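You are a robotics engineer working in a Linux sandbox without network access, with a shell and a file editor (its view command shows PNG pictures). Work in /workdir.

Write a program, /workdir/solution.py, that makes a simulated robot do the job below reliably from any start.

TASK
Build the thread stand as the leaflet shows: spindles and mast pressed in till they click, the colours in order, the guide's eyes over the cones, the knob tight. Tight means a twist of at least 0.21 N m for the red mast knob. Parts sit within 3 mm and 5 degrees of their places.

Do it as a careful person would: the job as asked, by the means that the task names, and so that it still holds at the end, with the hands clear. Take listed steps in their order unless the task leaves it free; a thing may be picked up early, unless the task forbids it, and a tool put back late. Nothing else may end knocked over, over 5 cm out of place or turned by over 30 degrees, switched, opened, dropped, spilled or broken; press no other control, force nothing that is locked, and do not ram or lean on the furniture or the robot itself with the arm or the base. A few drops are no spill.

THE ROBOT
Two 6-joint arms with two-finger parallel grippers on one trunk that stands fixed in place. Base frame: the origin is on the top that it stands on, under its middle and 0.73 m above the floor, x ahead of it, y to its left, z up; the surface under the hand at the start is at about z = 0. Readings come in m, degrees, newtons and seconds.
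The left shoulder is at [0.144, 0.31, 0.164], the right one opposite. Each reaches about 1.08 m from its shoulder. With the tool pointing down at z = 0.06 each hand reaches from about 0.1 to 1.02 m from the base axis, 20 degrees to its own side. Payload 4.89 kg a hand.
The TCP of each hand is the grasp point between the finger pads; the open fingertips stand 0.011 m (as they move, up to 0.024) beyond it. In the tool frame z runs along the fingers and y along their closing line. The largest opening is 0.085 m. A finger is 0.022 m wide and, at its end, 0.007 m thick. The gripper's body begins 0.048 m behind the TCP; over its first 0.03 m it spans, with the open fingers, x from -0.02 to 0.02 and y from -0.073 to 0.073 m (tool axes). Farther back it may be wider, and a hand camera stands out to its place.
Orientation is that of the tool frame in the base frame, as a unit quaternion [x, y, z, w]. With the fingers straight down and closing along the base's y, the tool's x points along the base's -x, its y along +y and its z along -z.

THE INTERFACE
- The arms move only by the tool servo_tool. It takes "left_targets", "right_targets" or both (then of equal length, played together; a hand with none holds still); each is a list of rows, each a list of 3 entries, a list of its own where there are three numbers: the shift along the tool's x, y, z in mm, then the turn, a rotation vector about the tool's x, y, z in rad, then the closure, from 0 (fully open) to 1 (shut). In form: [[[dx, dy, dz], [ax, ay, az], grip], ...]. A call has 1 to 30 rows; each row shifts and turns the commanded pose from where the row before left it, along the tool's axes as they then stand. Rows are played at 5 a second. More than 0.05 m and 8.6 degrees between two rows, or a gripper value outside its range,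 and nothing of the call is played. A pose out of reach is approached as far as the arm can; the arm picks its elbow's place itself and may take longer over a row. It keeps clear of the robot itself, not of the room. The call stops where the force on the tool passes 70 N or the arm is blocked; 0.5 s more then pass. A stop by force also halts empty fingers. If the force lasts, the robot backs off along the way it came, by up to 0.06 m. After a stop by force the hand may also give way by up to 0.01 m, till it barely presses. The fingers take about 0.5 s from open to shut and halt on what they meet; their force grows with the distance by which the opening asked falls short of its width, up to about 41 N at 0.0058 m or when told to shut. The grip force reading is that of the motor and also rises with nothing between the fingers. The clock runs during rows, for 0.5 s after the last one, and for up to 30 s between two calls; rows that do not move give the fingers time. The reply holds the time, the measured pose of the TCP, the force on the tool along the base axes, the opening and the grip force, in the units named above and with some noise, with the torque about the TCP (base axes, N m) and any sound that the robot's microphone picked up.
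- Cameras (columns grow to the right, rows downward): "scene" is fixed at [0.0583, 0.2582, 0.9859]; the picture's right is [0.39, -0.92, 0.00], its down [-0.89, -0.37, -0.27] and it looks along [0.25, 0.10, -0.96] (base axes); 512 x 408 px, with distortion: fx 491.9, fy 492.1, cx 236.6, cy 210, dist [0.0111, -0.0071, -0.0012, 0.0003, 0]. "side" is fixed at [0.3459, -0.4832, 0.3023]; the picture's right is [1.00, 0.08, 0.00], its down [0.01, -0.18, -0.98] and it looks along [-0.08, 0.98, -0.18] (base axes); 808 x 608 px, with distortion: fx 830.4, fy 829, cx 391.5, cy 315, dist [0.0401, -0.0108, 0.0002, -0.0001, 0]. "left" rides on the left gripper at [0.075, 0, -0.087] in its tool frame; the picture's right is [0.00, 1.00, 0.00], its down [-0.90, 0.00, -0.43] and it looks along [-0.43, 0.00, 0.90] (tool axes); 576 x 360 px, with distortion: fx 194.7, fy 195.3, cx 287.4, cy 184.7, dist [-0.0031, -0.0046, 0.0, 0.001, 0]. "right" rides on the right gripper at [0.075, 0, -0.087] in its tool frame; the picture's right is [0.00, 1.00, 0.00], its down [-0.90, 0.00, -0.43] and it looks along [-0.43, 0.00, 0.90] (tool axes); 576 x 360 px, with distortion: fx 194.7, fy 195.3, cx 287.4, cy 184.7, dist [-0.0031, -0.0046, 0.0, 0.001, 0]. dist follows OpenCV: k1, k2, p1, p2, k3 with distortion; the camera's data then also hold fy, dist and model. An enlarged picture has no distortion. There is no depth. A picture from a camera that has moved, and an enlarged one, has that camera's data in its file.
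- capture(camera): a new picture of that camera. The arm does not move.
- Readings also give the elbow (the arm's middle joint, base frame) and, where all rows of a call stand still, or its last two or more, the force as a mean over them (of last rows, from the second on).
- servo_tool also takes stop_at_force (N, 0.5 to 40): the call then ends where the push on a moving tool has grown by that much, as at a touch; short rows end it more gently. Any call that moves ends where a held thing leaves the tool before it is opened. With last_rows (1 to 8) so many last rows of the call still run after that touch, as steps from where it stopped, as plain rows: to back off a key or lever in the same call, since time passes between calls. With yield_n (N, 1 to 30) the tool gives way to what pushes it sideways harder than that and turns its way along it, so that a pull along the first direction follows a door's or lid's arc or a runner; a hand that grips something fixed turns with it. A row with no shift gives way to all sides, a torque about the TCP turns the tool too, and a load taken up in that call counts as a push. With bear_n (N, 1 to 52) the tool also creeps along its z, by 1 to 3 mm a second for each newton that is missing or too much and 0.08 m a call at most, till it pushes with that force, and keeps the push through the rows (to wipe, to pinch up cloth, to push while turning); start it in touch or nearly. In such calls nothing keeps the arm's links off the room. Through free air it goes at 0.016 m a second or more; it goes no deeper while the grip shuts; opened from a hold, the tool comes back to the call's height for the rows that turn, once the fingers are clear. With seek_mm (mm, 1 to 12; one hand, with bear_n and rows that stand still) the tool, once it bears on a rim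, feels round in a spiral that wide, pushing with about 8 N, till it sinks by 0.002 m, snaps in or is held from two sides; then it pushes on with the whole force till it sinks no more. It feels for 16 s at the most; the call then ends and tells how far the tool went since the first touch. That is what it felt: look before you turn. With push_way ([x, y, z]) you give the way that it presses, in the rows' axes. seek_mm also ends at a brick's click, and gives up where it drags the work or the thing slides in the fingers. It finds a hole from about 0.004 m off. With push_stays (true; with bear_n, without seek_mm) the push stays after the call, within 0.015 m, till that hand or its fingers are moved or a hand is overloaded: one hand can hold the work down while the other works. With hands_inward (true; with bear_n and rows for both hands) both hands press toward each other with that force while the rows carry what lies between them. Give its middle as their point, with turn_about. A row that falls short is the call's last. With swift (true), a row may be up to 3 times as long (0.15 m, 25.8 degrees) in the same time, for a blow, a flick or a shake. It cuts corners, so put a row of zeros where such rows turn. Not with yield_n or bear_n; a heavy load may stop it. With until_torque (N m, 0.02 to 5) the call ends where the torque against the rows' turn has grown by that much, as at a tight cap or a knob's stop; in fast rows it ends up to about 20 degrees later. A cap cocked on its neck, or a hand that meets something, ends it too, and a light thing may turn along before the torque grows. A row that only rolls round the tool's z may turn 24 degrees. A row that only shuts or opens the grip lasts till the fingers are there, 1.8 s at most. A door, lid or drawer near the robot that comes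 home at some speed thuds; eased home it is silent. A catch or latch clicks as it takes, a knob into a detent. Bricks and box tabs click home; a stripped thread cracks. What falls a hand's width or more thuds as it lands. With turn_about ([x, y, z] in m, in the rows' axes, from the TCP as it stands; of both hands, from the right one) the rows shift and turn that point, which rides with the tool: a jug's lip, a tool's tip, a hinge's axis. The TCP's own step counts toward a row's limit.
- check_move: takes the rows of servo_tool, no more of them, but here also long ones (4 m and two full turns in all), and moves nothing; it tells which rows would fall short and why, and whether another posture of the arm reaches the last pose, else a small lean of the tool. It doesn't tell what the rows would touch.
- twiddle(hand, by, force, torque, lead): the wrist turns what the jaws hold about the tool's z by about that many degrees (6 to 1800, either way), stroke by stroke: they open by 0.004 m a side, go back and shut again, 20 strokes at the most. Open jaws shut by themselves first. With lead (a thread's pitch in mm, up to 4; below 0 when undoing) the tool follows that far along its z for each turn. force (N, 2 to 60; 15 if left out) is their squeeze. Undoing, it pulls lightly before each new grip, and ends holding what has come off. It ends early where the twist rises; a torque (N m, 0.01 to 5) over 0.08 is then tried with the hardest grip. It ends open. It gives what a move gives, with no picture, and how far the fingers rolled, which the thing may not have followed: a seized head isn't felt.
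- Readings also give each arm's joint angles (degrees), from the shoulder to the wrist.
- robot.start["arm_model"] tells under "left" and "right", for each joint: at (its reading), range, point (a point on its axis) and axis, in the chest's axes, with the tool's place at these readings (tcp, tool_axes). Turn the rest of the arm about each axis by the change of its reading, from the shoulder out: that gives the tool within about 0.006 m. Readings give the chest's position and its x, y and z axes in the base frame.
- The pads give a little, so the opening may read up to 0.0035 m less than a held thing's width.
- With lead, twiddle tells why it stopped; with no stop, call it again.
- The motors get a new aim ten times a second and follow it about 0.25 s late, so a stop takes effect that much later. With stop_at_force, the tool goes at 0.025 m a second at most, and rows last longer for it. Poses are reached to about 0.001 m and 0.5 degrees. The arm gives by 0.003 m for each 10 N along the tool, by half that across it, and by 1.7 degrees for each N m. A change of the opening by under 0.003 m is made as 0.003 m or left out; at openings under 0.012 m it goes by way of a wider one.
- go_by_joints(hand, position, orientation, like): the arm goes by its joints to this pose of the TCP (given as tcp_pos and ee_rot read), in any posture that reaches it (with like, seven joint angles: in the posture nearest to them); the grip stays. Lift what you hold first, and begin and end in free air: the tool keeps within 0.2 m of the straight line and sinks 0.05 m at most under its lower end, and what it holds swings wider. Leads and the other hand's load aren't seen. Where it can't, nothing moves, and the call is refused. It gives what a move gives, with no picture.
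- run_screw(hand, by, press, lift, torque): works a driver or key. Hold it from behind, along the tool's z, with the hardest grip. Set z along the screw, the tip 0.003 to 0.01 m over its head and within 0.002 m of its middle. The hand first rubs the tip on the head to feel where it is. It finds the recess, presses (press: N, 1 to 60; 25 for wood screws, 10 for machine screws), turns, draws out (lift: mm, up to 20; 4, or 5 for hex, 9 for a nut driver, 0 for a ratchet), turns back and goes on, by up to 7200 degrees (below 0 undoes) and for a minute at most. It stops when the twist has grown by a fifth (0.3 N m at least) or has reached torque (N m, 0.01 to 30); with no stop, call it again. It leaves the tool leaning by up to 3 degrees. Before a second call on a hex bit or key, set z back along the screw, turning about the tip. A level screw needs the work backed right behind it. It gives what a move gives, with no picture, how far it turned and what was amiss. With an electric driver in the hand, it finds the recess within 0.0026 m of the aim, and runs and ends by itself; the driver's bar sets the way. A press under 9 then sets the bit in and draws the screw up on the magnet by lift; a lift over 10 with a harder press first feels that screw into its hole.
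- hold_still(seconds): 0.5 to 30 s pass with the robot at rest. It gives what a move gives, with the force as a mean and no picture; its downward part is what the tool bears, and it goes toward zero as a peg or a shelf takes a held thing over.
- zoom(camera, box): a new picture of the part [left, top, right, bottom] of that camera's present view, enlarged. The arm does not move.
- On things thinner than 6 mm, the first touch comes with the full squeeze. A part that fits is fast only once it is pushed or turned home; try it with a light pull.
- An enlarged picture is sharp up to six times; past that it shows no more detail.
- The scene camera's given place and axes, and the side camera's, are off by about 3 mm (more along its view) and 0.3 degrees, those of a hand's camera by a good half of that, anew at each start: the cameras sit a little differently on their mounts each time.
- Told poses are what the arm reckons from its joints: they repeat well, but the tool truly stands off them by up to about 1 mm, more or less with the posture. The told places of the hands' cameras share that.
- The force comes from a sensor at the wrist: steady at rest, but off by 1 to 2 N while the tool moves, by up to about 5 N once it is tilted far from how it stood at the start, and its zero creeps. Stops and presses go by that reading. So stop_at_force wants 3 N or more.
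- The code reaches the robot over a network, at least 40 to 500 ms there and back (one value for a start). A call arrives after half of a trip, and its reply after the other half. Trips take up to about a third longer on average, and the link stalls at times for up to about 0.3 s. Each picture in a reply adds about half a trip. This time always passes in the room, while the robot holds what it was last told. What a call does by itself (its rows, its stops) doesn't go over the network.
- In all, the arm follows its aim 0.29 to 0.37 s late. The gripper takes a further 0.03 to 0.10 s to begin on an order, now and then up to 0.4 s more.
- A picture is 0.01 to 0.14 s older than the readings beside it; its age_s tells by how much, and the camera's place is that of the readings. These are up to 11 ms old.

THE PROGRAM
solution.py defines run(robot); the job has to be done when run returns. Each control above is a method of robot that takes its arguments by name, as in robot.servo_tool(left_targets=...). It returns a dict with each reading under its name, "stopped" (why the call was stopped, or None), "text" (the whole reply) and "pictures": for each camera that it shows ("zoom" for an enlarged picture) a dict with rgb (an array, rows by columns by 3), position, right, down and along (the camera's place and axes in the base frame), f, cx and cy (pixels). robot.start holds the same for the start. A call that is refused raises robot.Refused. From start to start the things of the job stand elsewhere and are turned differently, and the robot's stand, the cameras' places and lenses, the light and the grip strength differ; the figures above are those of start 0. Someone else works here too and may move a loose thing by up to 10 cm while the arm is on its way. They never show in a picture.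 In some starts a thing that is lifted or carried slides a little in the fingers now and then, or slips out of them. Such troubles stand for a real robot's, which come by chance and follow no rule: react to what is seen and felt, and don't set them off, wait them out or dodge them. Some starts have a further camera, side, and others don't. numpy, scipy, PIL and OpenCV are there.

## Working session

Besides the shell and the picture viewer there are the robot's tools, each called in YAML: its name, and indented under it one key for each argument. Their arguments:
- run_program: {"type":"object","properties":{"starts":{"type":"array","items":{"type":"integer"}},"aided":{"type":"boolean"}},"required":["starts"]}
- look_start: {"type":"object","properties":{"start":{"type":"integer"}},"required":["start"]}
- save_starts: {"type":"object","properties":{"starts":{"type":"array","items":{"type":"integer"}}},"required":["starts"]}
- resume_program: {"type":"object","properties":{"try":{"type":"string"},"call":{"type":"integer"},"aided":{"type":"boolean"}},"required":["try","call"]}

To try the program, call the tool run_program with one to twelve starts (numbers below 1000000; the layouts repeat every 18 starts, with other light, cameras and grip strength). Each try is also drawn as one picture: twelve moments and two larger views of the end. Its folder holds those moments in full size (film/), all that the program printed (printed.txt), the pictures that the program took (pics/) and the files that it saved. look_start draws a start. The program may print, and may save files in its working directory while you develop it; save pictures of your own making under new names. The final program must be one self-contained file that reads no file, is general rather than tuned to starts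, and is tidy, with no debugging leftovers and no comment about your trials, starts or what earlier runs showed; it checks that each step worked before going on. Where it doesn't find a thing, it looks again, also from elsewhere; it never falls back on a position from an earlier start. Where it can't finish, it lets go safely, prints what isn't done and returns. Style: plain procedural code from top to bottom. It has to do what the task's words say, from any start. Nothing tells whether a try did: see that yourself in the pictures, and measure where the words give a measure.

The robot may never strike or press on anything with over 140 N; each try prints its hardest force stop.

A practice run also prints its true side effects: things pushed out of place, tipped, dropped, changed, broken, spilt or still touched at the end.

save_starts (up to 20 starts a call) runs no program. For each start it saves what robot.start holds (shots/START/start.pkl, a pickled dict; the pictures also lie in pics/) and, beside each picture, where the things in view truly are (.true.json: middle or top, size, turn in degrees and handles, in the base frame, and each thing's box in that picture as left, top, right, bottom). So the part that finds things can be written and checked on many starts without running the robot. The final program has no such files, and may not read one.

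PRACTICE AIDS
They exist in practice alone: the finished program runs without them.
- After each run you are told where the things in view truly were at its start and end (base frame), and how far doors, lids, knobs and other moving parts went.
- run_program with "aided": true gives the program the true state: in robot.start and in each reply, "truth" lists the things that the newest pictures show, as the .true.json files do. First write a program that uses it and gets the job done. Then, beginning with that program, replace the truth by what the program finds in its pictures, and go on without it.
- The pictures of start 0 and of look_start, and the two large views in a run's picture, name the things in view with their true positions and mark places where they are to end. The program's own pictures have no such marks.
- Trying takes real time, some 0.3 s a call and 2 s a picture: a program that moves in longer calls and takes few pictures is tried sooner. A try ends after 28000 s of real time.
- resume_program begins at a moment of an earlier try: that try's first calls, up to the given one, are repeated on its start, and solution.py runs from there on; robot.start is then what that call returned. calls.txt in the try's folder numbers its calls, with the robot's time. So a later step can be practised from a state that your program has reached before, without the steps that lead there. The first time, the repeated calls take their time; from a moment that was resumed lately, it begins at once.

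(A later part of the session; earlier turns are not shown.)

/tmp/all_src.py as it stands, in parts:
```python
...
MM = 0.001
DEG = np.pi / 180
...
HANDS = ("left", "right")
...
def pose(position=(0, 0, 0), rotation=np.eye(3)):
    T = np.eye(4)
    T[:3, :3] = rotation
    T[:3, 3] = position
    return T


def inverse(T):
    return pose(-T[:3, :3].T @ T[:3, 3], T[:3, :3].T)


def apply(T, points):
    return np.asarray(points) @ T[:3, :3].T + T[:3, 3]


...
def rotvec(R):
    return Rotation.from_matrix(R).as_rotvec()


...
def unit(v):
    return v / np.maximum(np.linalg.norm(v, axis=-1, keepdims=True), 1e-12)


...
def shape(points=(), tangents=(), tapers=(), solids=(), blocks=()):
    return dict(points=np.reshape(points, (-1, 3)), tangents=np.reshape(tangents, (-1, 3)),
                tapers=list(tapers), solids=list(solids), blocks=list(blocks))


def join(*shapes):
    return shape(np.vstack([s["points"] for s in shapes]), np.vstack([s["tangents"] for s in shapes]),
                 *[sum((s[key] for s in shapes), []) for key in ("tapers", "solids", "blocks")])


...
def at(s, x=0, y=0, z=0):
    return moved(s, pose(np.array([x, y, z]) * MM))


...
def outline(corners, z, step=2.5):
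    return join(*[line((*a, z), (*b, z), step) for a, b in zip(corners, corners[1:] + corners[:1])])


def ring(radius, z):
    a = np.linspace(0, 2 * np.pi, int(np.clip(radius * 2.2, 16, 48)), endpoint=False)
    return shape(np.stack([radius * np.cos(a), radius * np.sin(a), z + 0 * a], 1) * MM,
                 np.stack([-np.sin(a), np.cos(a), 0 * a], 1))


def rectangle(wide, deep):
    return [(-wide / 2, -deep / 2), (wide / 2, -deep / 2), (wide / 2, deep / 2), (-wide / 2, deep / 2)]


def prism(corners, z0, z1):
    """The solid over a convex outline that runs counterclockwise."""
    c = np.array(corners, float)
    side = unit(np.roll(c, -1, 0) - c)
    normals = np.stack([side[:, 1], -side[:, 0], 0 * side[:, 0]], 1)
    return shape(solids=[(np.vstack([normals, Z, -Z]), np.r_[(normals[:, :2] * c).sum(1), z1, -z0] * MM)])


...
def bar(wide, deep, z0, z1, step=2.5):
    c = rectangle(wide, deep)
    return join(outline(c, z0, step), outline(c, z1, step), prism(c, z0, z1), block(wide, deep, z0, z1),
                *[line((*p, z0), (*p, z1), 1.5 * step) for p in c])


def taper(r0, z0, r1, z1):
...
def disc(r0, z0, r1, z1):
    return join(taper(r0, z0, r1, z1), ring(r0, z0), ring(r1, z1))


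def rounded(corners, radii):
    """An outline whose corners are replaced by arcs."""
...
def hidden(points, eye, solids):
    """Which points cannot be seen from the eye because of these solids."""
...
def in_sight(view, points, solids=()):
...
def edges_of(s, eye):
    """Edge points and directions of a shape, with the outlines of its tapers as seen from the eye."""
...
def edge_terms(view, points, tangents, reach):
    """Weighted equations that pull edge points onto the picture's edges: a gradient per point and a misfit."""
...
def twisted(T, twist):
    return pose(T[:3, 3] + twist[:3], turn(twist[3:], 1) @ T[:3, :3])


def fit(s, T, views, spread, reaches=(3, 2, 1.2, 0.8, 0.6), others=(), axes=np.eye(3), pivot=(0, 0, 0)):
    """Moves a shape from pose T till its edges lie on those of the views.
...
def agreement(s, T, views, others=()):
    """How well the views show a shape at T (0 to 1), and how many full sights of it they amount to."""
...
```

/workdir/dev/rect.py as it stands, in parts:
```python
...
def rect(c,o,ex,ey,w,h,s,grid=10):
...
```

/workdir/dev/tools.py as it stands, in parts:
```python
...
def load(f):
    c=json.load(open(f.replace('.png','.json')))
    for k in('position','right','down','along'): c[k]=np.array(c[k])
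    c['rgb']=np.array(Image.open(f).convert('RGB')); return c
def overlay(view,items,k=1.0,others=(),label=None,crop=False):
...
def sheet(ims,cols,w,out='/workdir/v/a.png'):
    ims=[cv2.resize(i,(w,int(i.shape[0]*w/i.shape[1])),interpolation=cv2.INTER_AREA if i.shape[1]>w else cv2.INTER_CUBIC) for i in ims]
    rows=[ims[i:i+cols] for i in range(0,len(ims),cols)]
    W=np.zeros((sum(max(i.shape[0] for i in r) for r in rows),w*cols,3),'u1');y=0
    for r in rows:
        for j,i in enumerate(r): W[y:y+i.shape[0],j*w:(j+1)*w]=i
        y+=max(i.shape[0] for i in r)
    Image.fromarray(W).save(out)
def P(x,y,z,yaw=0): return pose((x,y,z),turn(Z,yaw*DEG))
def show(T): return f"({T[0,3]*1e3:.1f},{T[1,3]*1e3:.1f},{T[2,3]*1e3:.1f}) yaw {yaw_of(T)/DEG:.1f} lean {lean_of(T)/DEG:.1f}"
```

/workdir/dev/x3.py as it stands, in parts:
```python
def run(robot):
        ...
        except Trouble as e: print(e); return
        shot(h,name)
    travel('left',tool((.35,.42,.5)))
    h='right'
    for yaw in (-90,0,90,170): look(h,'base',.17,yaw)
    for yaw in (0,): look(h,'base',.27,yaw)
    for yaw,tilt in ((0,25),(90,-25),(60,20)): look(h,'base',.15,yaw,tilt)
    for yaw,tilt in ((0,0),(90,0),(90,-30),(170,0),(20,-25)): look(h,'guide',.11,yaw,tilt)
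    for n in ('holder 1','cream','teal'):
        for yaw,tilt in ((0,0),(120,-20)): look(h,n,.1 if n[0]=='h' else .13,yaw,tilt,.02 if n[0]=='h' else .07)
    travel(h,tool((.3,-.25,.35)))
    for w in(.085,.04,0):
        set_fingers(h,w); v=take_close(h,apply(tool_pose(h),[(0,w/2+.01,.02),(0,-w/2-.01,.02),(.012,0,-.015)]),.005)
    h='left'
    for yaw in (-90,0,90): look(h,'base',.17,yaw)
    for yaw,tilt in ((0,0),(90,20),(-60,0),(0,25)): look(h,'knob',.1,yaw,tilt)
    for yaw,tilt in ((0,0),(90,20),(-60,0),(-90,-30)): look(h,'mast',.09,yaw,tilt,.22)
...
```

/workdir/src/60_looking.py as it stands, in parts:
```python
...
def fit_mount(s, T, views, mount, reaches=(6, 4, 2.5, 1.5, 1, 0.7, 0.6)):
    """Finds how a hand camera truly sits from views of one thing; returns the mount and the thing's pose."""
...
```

```bash
cd /workdir; cat >> dev/tools.py <<'E'
def revive(v):
    v=dict(v); im=v['image'].astype('f4')+.5; v['image']=im; v['gx'],v['gy']=cv2.Scharr(im,-1,1,0)/32,cv2.Scharr(im,-1,0,1)/32; return v
E
cat > dev/dims.py <<'E'
exec(open('dev/tools.py').read())
log=pickle.load(open('runs/006_start4/log.pkl','rb'))
for l in log: l['view']=revive(l['view'])
def base(p):
    plate=rounded([(-105,-62.5),(105,-62.5),(105,p['py']),(p['px'],62.5),(-p['px'],62.5),(-105,p['py'])],[p['r1'],p['r1'],p['r2'],20,20,p['r2']])
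    boss=join(taper(p['br0'],p['ph'],p['br1'],p['bh']),ring(p['br1'],p['bh']),ring(p['hr'],p['hz'])); boss['solids']=taper(p['br0'],p['ph'],p['br1'],p['bh']-2.5)['solids']
    sq=join(bar(p['sw'],p['sw'],p['ph'],p['sh']),outline(rectangle(p['sq'],p['sq']),p['sz'])); sq['solids']=prism(rectangle(p['sw'],p['sw']),0,p['sh']-2.5)['solids']
    return join(outline(plate,p['pz'],5),prism(plate,0,p['pz']),*[at(boss,x*p['dx'],p['sy']) for x in(-1,0,1)],at(sq,0,p['my']))
pb=dict(py=27.3,px=33.2,r1=26.2,r2=26.2,br0=13.1,br1=12.1,ph=14.1,bh=32.1,hr=5.1,hz=30.5,sw=24.2,sh=42.1,sq=14.4,sz=40.5,pz=13.1,dx=68,sy=-24.5,my=37.5)
def guide(p):
    eye=join(disc(p['er'],0,p['er'],p['eh']),ring(p['hr'],p['eh']))
    return join(bar(p['hw'],p['hd'],0,p['hh']),outline(rectangle(p['sq'],p['sq']),p['hh']),at(bar(p['aw'],42.2,0,p['ah']),0,-33.5),*[at(bar(51,p['bw'],0,p['bh']),x,-p['L']) for x in(-34,34)],*[at(eye,x*p['dx'],-p['L']) for x in(-1,0,1)])
pg=dict(er=9.2,eh=9.1,hr=3,hw=25.3,hd=25.3,hh=18.2,sq=10.4,aw=12.1,ah=8.1,bw=9.1,bh=8.1,L=63,dx=68)
def holder(p): return join(disc(p['R'],0,p['R'],p['fh']),taper(p['r0'],p['fh'],p['r0'],p['h1']),taper(p['r0'],p['h1'],p['r1'],p['H']),ring(p['r0'],p['fh']),ring(p['r1'],p['H']),ring(p['hr'],p['H']))
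ph=dict(R=28,fh=4,r0=17,h1=17.2,r1=13.5,H=36,hr=5.3)
def cone(p): return join(disc(p['R'],0,p['R1'],p['h0']),taper(p['R1'],p['h0'],p['r1'],p['h1']),ring(p['r1'],p['h1']),disc(p['n0'],p['h1'],p['n1'],p['H']),ring(p['hr'],p['H']))
pc=dict(R=26,R1=25.8,h0=7,r1=20.2,h1=95,n0=10.5,n1=9.2,H=108.2,hr=6)
def mast(p): return join(bar(p['w'],p['w'],24,p['h1'],4),bar(p['t'],p['t'],p['h1'],p['h2']),taper(p['r'],p['h2'],p['r'],228),ring(p['r2'],228))
pm=dict(w=14,h1=201,t=10.1,h2=217.5,r=3,r2=2.4)
def rack(p): return join(bar(210,p['w0'],0,p['h0'],6),bar(210,p['w1'],p['h0'],p['h1'],6),*[at(join(taper(5,34,5,99.5),ring(4.5,100)),p['x0']+50*i) for i in range(3)],at(bar(14,14,34,211,4),p['xm']))
pr=dict(w0=60.3,h0=10,w1=44,h1=34,x0=-75,xm=77.5)
def fitdims(build,p,T,views,fixed=(),mounts=None,reaches=(3,2,1.5,1,1,.8,.6,.6,.6)):
    p=dict(p);p0=dict(p);keys=[k for k in p if k not in fixed]; Ts=[T.copy() for v in views]
    for it,reach in enumerate(reaches):
      for _ in range(2):
        s=build(p); ds=[build({**p,k:p[k]+.002}) for k in keys]; n=len(keys); N=n+4*len(views)
        H=np.zeros((N,N));g=np.zeros(N)
        for i,k in enumerate(keys): H[i,i]=1/4;g[i]=(p0[k]-p[k])/4
        for j,v in enumerate(views):
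            Tj=Ts[j]; eye=apply(inverse(Tj),v['camera'][:3,3]); pts,tan=edges_of(s,eye); W=apply(Tj,pts)
            ok=~hidden(pts,eye,s['solids'])&in_sight(v,W)&(np.abs((unit(pts-eye)*tan).sum(1))<.97)
            gr,mis=edge_terms(v,W[ok],tan[ok]@Tj[:3,:3].T,reach*MM); J=np.zeros((ok.sum(),N))
            for i,d in enumerate(ds):
                e=edges_of(d,eye)[0]
                if e.shape==pts.shape: J[:,i]=(gr*((e-pts)[ok]@Tj[:3,:3].T)).sum(1)/.002
            a=n+4*j; J[:,a:a+3]=gr*MM; J[:,a+3]=np.cross(W[ok]-Tj[:3,3],gr)[:,2]*DEG
            H+=J.T@J;g+=J.T@mis
            w=np.array([1/4,1/4,1/.09,1/4]); dev=np.r_[(Tj[:3,3]-T[:3,3])/MM,rotvec(Tj[:3,:3]@T[:3,:3].T)[2]/DEG]; H[a:a+4,a:a+4]+=np.diag(w); g[a:a+4]-=w*dev
        st=np.linalg.solve(H,g)
        for i,k in enumerate(keys): p[k]+=st[i]
        Ts=[twisted(Tj,np.r_[st[n+4*j:n+4*j+3]*MM,0,0,st[n+4*j+3]*DEG]) for j,Tj in enumerate(Ts)]
    print({k:round(float(v),2) for k,v in p.items()})
    for Tj,v in zip(Ts,views): print('   ',show(Tj),round(agreement(build(p),Tj,[v])[0],2))
    return p,Ts
V=lambda h,n:[l['view'] for l in log if l['hand']==h and l['name']==n]
M={}
for rnd in range(2):
  for h in HANDS:
    M[h],T=fit_mount(base(pb),P(.305,.254,0,-90),V(h,'base'),np.eye(4)); print(h,np.round(M[h][:3,3]*1e3,2),np.round(rotvec(M[h][:3,:3])/DEG,2),show(T))
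  pb,Ts=fitdims(base,pb,T,V('right','base')+V('left','base'))
for l in log: l['view']['camera']=l['view']['told']@M[l['hand']]
ims=[overlay(V('right','base')[i],[(base(pb),Ts[i])]) for i in(1,5,6)]
for b,p,T,vs in [(guide,pg,P(.44,.231,0,-90)@pose((0,.0295,0)),V('right','guide')),(holder,ph,P(.174,.047,0),V('right','holder 1')),(cone,pc,P(.354,.096,0),V('right','cream')),(mast,pm,P(.446,.45,.01,5),V('left','mast')),(rack,pr,P(.369,.443,0,5),V('left','rack'))]:
    T=fit(b(p),T,vs,(3,3,.3,.01,.01,2)); p,Ts=fitdims(b,p,T,vs); ims+=[overlay(v,[(b(p),Tj)]) for v,Tj in list(zip(vs,Ts))[:2]]
ims+=[V('left','knob')[0]['image'].astype('u1')]
sheet(ims,3,620)
E
python3 dev/dims.py
```

```text
left [ 0.9   0.71 -1.18] [ 0.04 -0.01 -0.02] (305.4,254.2,-1.7) yaw -90.4 lean 0.3
right [-0.66  0.31  4.37] [-0.23 -0.03 -0.03] (305.3,254.4,1.4) yaw -90.4 lean 0.2
{'py': 27.41, 'px': 29.83, 'r1': 22.41, 'r2': 20.41, 'br0': 12.89, 'br1': 12.02, 'ph': 14.14, 'bh': 31.71, 'hr': 5.14, 'hz': 30.56, 'sw': 24.77, 'sh': 40.04, 'sq': 14.47, 'sz': 38.56, 'pz': 12.29, 'dx': 68.08, 'sy': -24.68, 'my': 39.38}
    (305.3,254.4,1.7) yaw -90.4 lean 0.2 0.93
    (305.5,254.3,2.1) yaw -90.3 lean 0.2 0.94
    (305.5,254.4,1.7) yaw -90.4 lean 0.2 0.96
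    (305.4,254.4,1.8) yaw -90.4 lean 0.2 0.94
    (305.4,254.4,1.8) yaw -90.3 lean 0.2 0.97
    (305.6,254.5,1.8) yaw -90.3 lean 0.2 0.97
    (305.5,254.4,1.8) yaw -90.4 lean 0.2 0.89
    (305.6,254.2,1.7) yaw -90.3 lean 0.2 0.93
    (305.5,254.4,0.3) yaw -90.4 lean 0.2 0.9
    (305.5,254.3,-0.0) yaw -90.4 lean 0.2 0.97
    (305.7,253.7,0.3) yaw -90.4 lean 0.2 0.95
left [ 1.08  0.43 -0.78] [ 0.02 -0.04 -0.03] (305.7,254.2,-1.2) yaw -90.4 lean 0.1
right [-0.45  0.14  4.58] [-0.26 -0.08  0.02] (305.5,254.4,1.9) yaw -90.4 lean 0.1
{'py': 27.38, 'px': 29.84, 'r1': 22.13, 'r2': 19.5, 'br0': 12.9, 'br1': 12.03, 'ph': 13.17, 'bh': 30.87, 'hr': 5.14, 'hz': 29.73, 'sw': 24.77, 'sh': 39.08, 'sq': 14.47, 'sz': 37.59, 'pz': 11.47, 'dx': 68.11, 'sy': -24.64, 'my': 39.44}
    (305.4,254.3,2.3) yaw -90.4 lean 0.1 0.93
    (305.6,254.3,2.6) yaw -90.4 lean 0.1 0.94
    (305.5,254.4,2.2) yaw -90.4 lean 0.1 0.96
    (305.4,254.4,2.4) yaw -90.4 lean 0.1 0.94
    (305.6,254.4,2.3) yaw -90.4 lean 0.1 0.97
    (305.5,254.5,2.4) yaw -90.4 lean 0.1 0.97
    (305.5,254.6,2.4) yaw -90.5 lean 0.1 0.89
    (305.5,254.1,2.2) yaw -90.4 lean 0.1 0.93
    (305.5,254.4,0.7) yaw -90.4 lean 0.1 0.89
    (305.5,254.3,0.4) yaw -90.4 lean 0.1 0.97
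    (305.6,253.8,0.7) yaw -90.4 lean 0.1 0.94
{'er': 9.02, 'eh': 8.79, 'hr': 2.8, 'hw': 25.01, 'hd': 25.01, 'hh': 17.64, 'sq': 10.5, 'aw': 11.84, 'ah': 8.04, 'bw': 9.71, 'bh': 8.39, 'L': 64.04, 'dx': 68.03}
    (469.8,230.5,0.5) yaw -90.3 lean 0.0 0.98
    (469.8,230.4,0.3) yaw -90.4 lean 0.0 0.94
    (469.8,230.6,0.3) yaw -90.4 lean 0.0 0.86
    (469.8,230.4,0.4) yaw -90.3 lean 0.0 0.96
    (470.0,230.9,0.4) yaw -90.3 lean 0.0 0.94
{'R': 28.06, 'fh': 3.82, 'r0': 16.99, 'h1': 16.71, 'r1': 13.54, 'H': 35.83, 'hr': 5.41}
    (174.6,47.7,-0.1) yaw 0.0 lean 0.0 0.93
    (174.0,47.4,-0.2) yaw 0.0 lean 0.0 0.93
{'R': 26.05, 'R1': 26.4, 'h0': 3.37, 'r1': 20.06, 'h1': 94.87, 'n0': 10.55, 'n1': 9.04, 'H': 107.88, 'hr': 5.88}
    (353.7,96.6,-0.2) yaw -0.0 lean 0.0 0.99
    (353.4,96.5,-0.1) yaw -0.0 lean 0.0 0.93
{'w': 13.92, 'h1': 199.97, 't': 9.89, 'h2': 216.07, 'r': 2.88, 'r2': 2.12}
    (445.5,450.5,9.8) yaw 6.3 lean 0.0 0.98
    (446.1,451.6,9.8) yaw 5.8 lean 0.0 0.98
{'w0': 63.5, 'h0': 11.35, 'w1': 44.14, 'h1': 31.84, 'x0': -75.53, 'xm': 75.99}
    (368.8,443.4,-0.1) yaw 5.5 lean 0.0 0.66
```

View /workdir/v/a.png

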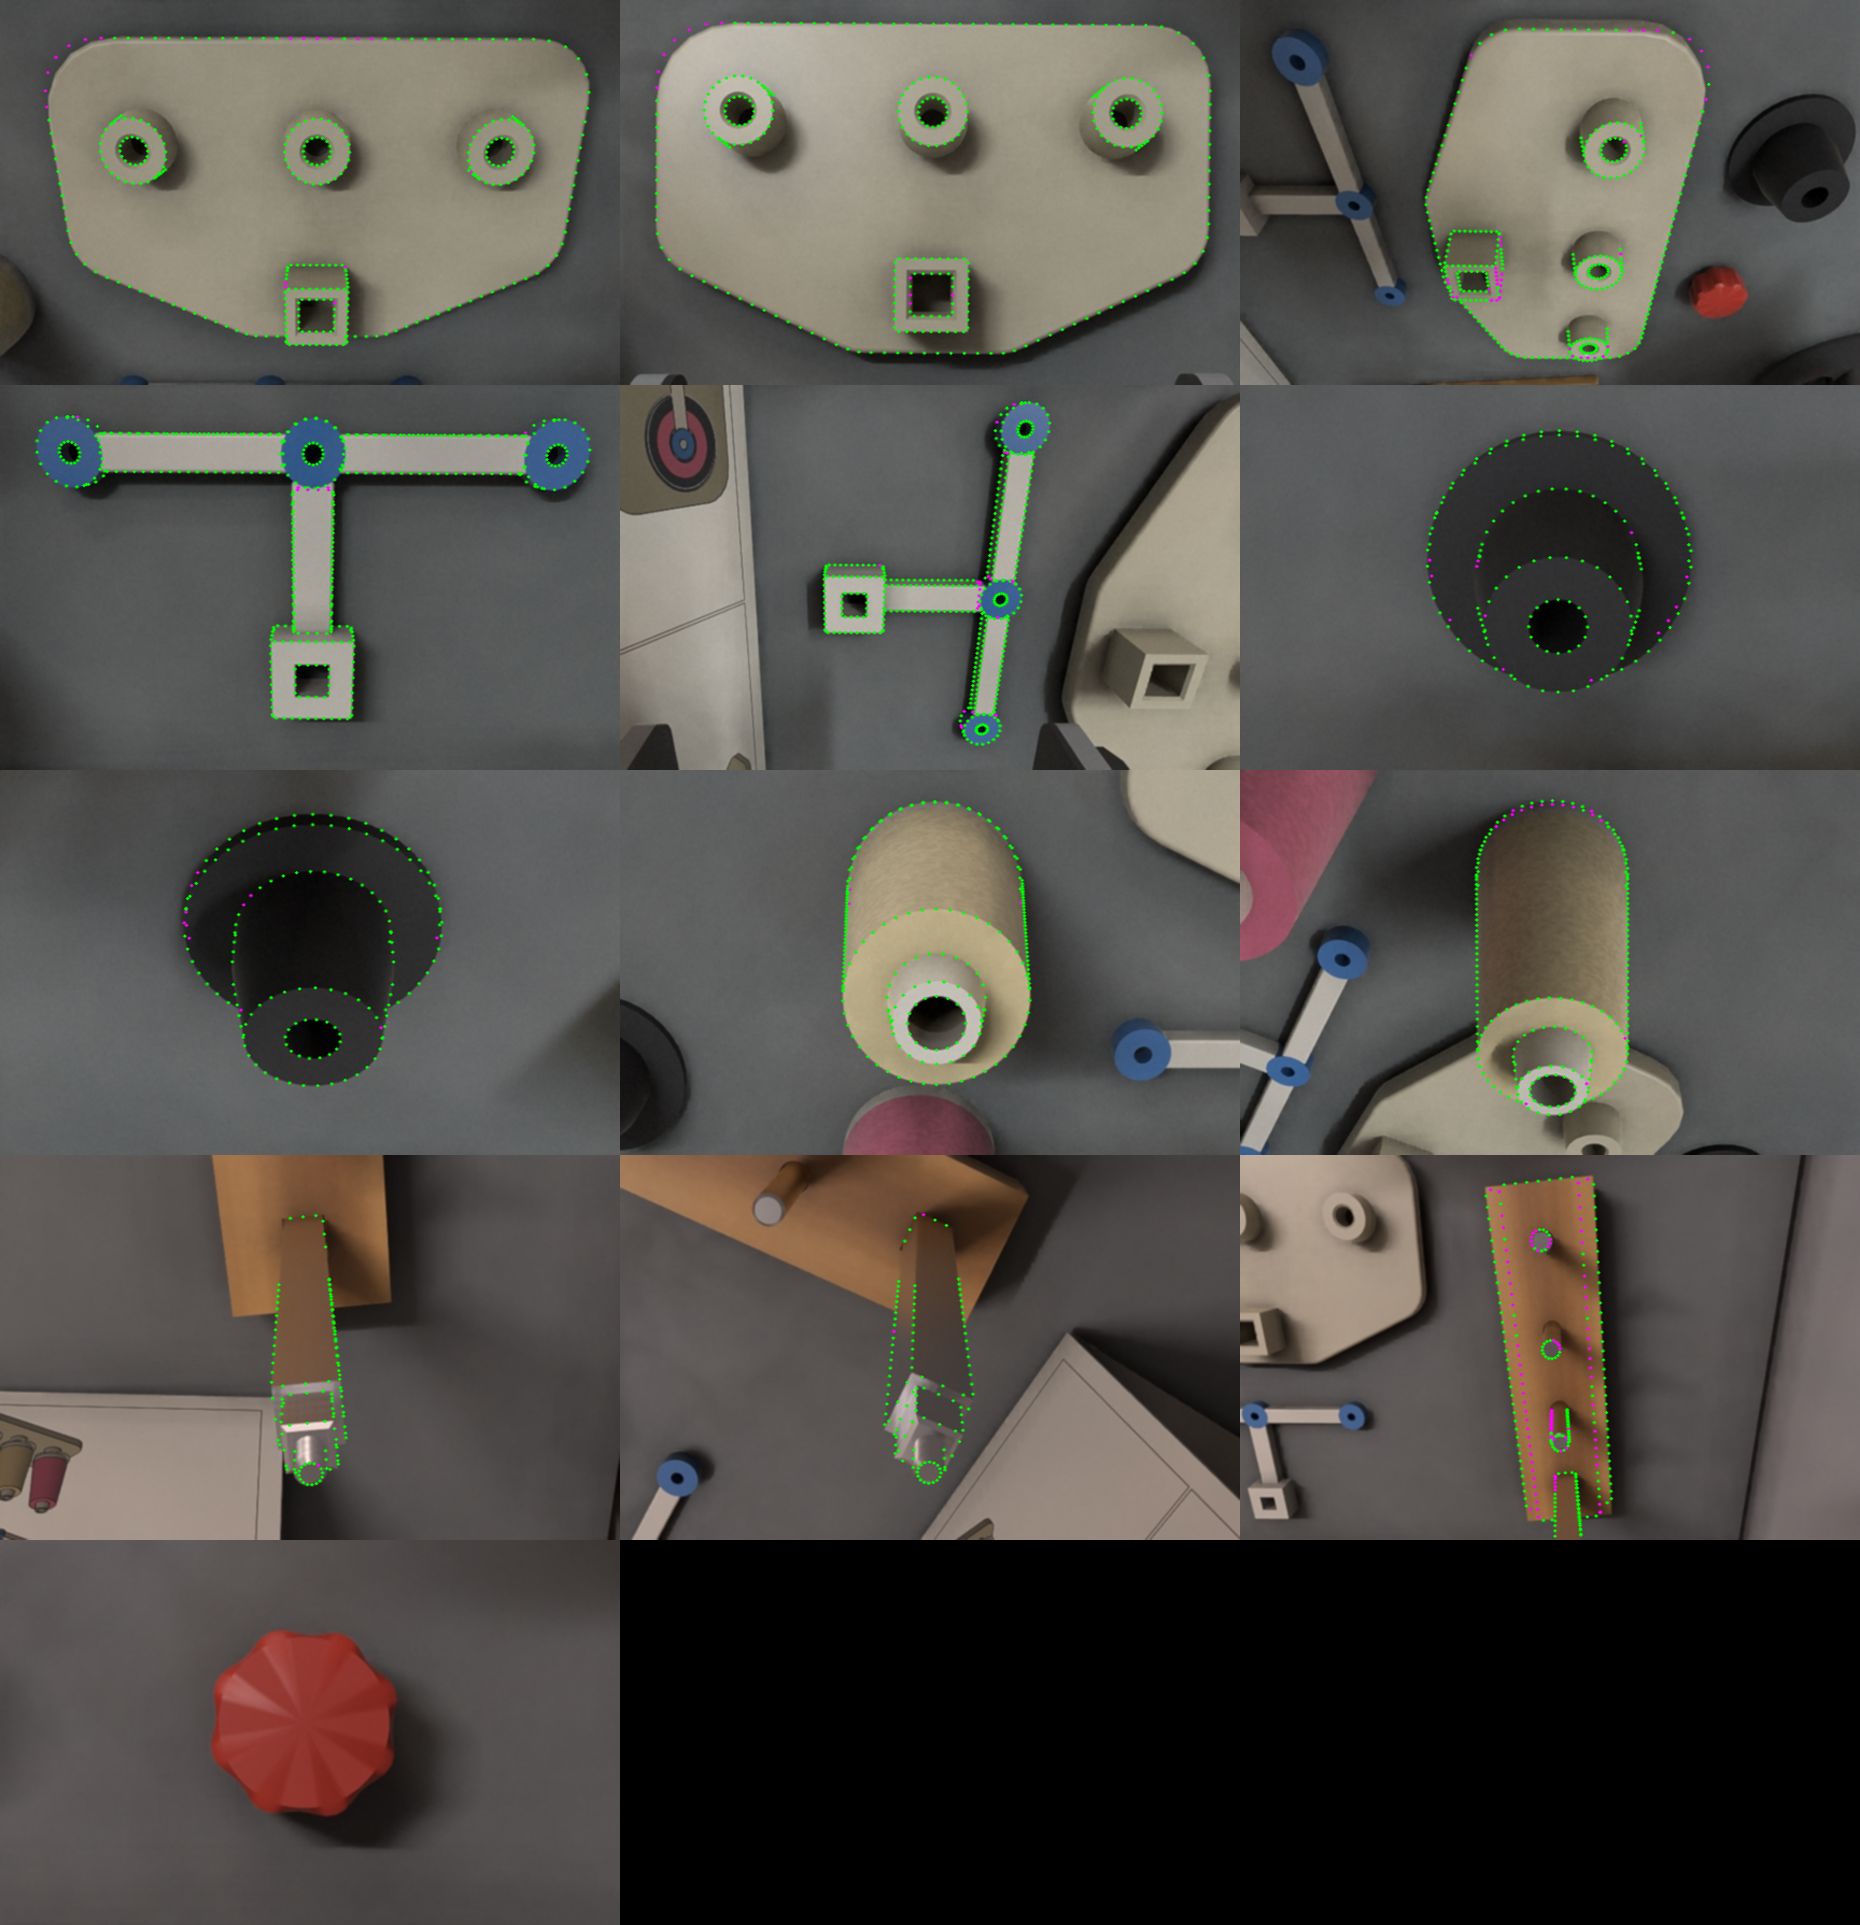

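```bash
cd /workdir; cat > /tmp/a.py <<'E'
src=open('dev/dims.py').read()
src=src.replace("[p['r1'],p['r1'],p['r2'],20,20,p['r2']]","[p['r1'],p['r1b'],p['r2'],p['r3'],p['r3b'],p['r2b']]").replace("(-p['px'],62.5),(-105,p['py'])","(-p['pxb'],62.5),(-105,p['pyb'])")
src=src.replace("pb=dict(py=27.3,px=33.2,r1=26.2,r2=26.2,br0=13.1,br1=12.1,ph=14.1,bh=32.1,hr=5.1,hz=30.5,sw=24.2,sh=42.1,sq=14.4,sz=40.5,pz=13.1,dx=68,sy=-24.5,my=37.5)","pb=dict(py=27.3,pyb=27.3,px=30,pxb=30,r1=22.2,r1b=28,r2=20,r2b=20,r3=20,r3b=20,br0=13.1,br1=12.1,ph=16.1,bh=34,hr=5.1,hz=32.6,sw=24.8,sh=42.001,sq=14.4,sz=40.5,pz=14.4,dx=68,sy=-24.6,my=39.4)")
src=src.replace("pb,Ts=fitdims(base,pb,T,V('right','base')+V('left','base'))","pb,Ts=fitdims(base,pb,T,V('right','base')+V('left','base'),fixed=('sh',))").replace("range(2):\n  for h","range(1):\n  for h").replace("for Tj,v in zip(Ts,views): print","for Tj,v in list(zip(Ts,views))[:1]: print")
src=src[:src.index('ims=[overlay')]
exec(src)
v=V('left','knob')[0]
def knob(p):
    c=[((p['r']+p['a']*np.cos(8*t))*np.cos(t),(p['r']+p['a']*np.cos(8*t))*np.sin(t)) for t in np.arange(48)*np.pi/24]
    return join(outline(c,p['h']),outline(c,p['h0']),shape(solids=taper(14,0,14,p['h'])['solids']))
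pk=dict(r=14.6,a=.8,h=18.5,h0=1)
best=max([fit(knob(pk),P(.203,.294,0,y),[v],(3,3,.3,.01,.01,10)) for y in range(0,45,9)],key=lambda T:agreement(knob(pk),T,[v])[0])
pk,Tk=fitdims(knob,pk,best,[v],fixed=('h','h0'))
from rect import rect
pic=lambda v:dict(rgb=v['image'].astype('u1'),position=v['camera'][:3,3],right=v['camera'][:3,0],down=v['camera'][:3,1],along=v['camera'][:3,2],f=v['f'],cx=v['middle'][0]+.5,cy=v['middle'][1]+.5)
T=P(.3688,.4434,.034,5.5)
sheet([overlay(v,[(knob(pk),Tk[0])]),rect(pic(V('left','rack')[0]),T[:3,3],T[:3,0],T[:3,1],230,140,3),rect(pic(V('left','mast')[0]),T[:3,3],T[:3,0],T[:3,1],230,140,3)],3,620)
E
PYTHONPATH=dev python3 /tmp/a.py
```

```text
Traceback (most recent call last):
  File "/tmp/a.py", line 6, in <module>
    exec(src)
    ~~~~^^^^^
  File "<string>", line 1, in <module>
  File "<string>", line 1, in <module>
ModuleNotFoundError: No module named 'cv2'
```

View /workdir/v/a.png

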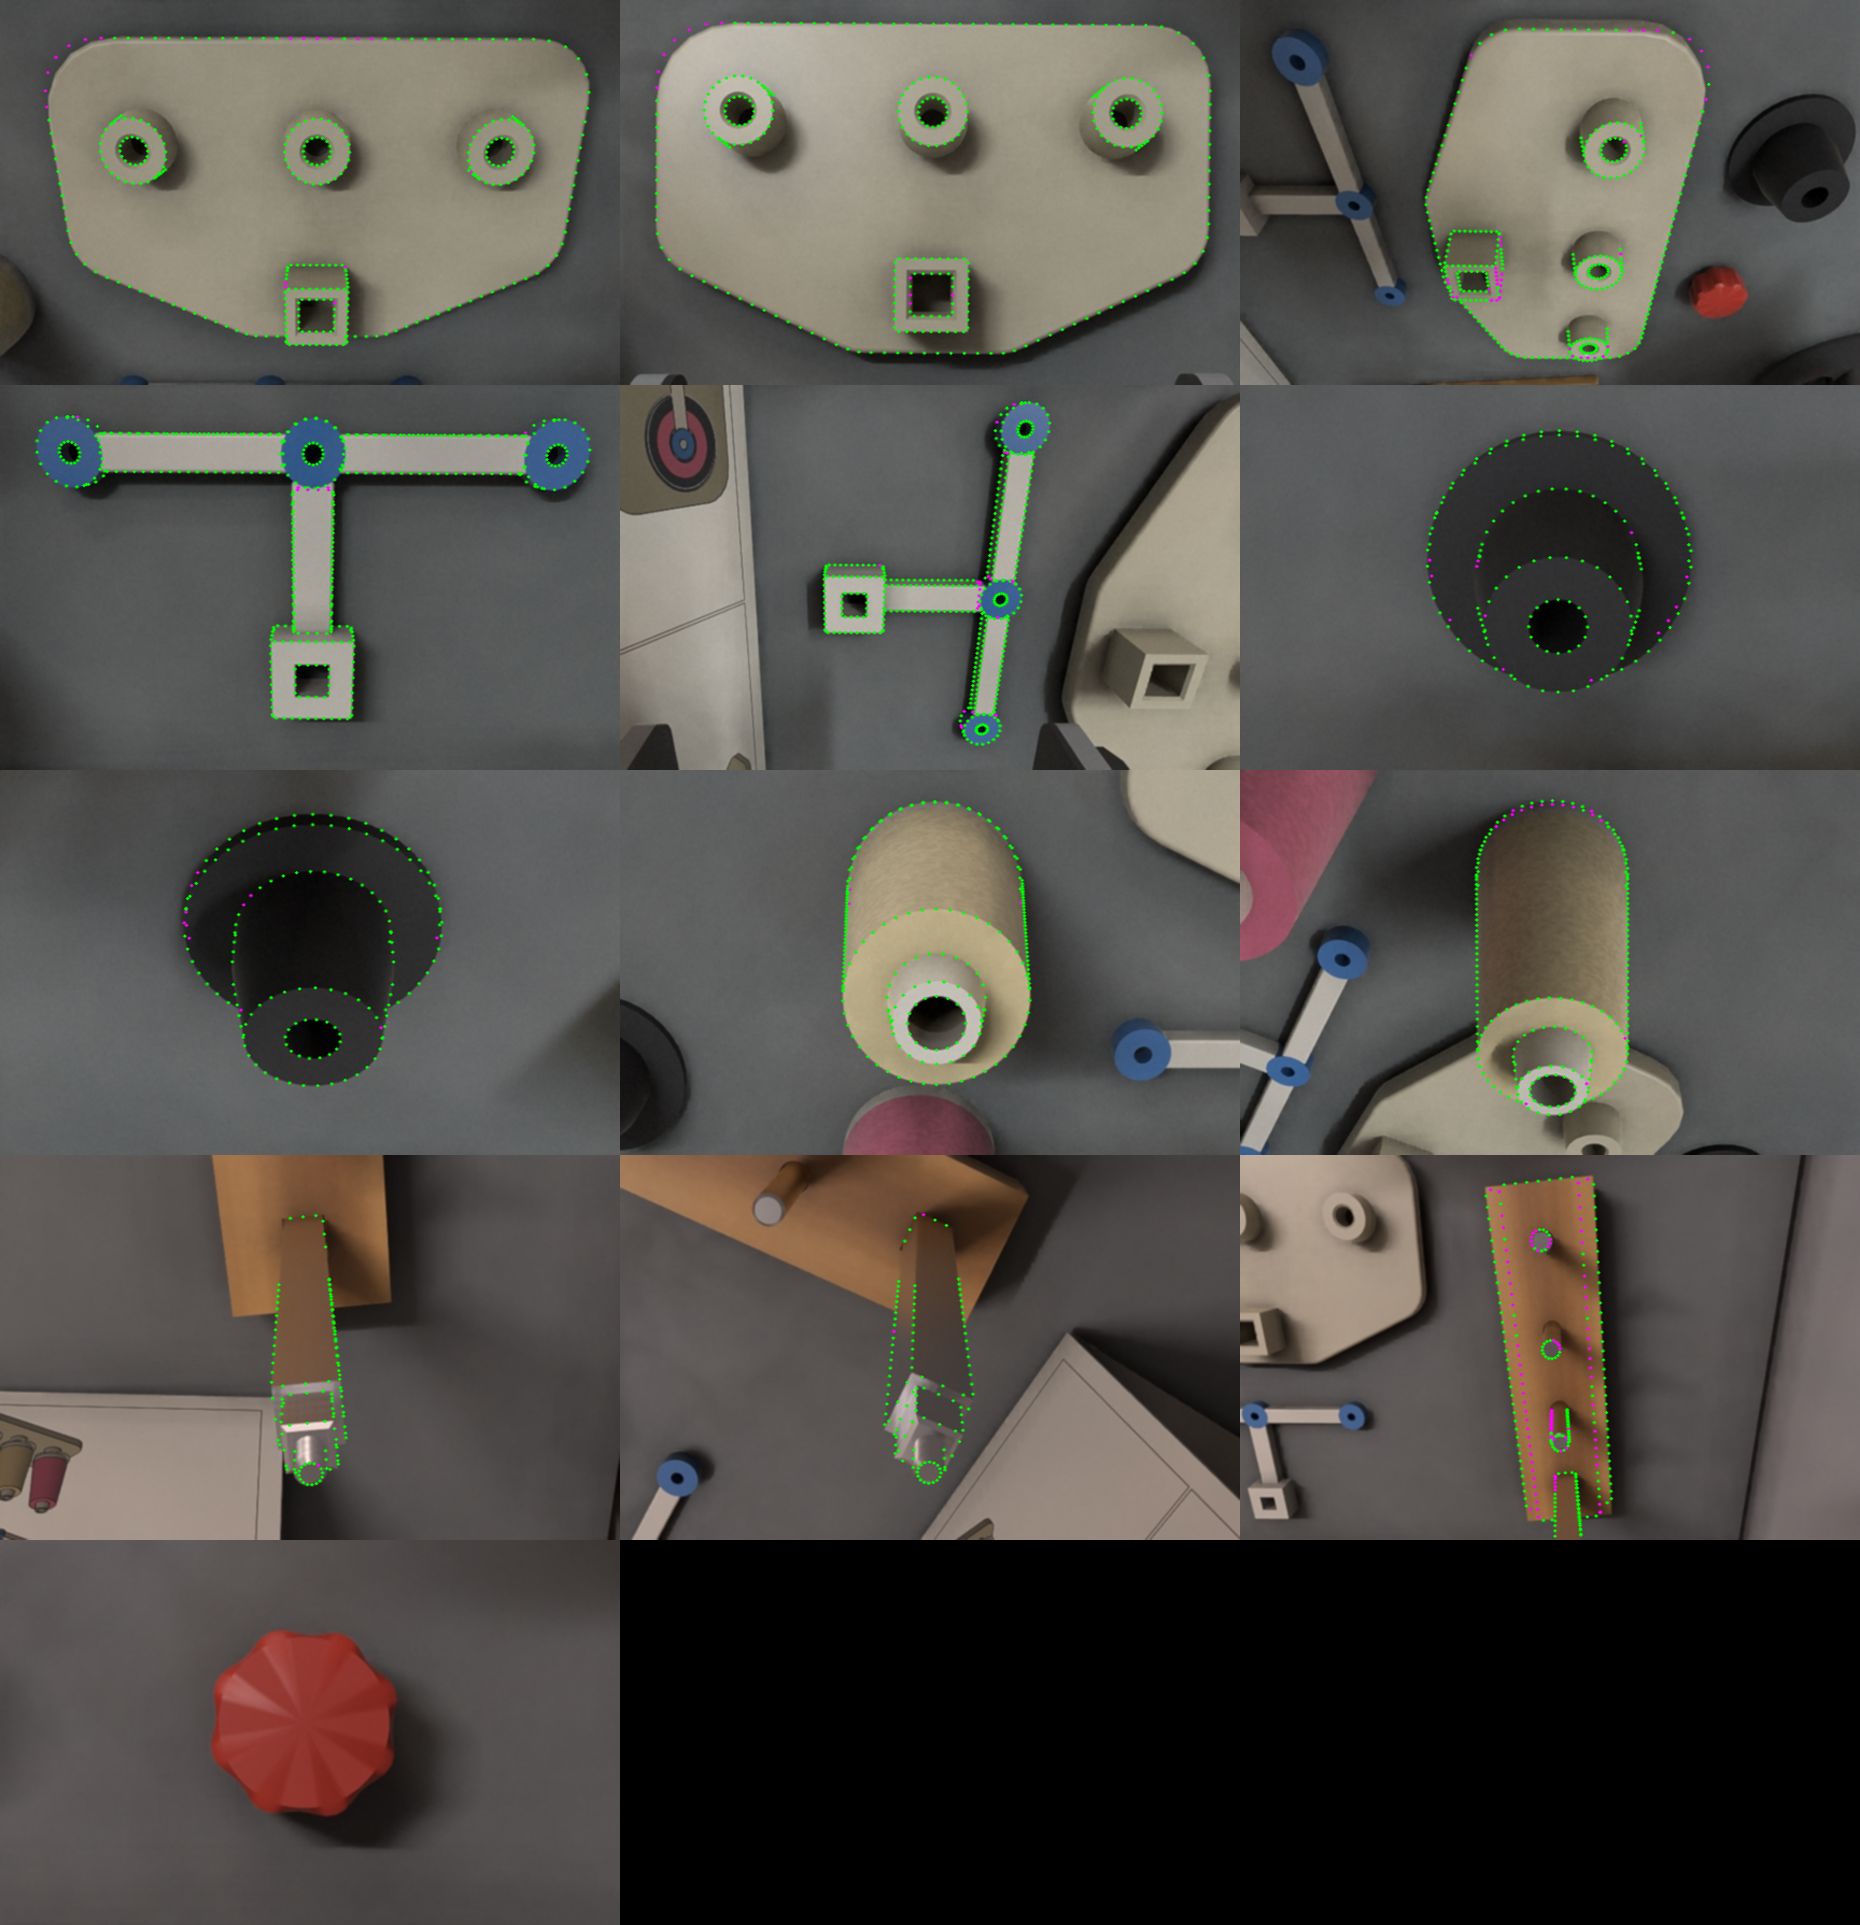

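```bash
cd /workdir; sed -i '1i import sys; sys.path.insert(0,"dev")' /tmp/a.py; python3 /tmp/a.py
```

```text
left [ 1.08  0.97 -1.68] [ 0.03 -0.04 -0.03] (305.7,254.2,-2.3) yaw -90.4 lean 0.0
right [-0.45  0.16  4.63] [-0.25 -0.08  0.03] (305.5,254.4,-0.2) yaw -90.4 lean 0.0
{'py': 27.3, 'pyb': 27.38, 'px': 29.74, 'pxb': 29.68, 'r1': 22.19, 'r1b': 30.09, 'r2': 19.79, 'r2b': 19.69, 'r3': 20.03, 'r3b': 19.92, 'br0': 12.89, 'br1': 12.02, 'ph': 15.77, 'bh': 33.53, 'hr': 5.14, 'hz': 32.38, 'sw': 24.73, 'sh': 42.0, 'sq': 14.46, 'sz': 40.24, 'pz': 13.99, 'dx': 68.04, 'sy': -24.58, 'my': 39.41}
    (305.4,254.4,-0.0) yaw -90.5 lean 0.0 0.95
{'r': 15.23, 'a': 0.83, 'h': 18.5, 'h0': 1.0}
    (202.8,293.8,0.1) yaw 19.9 lean 0.0 0.85
```

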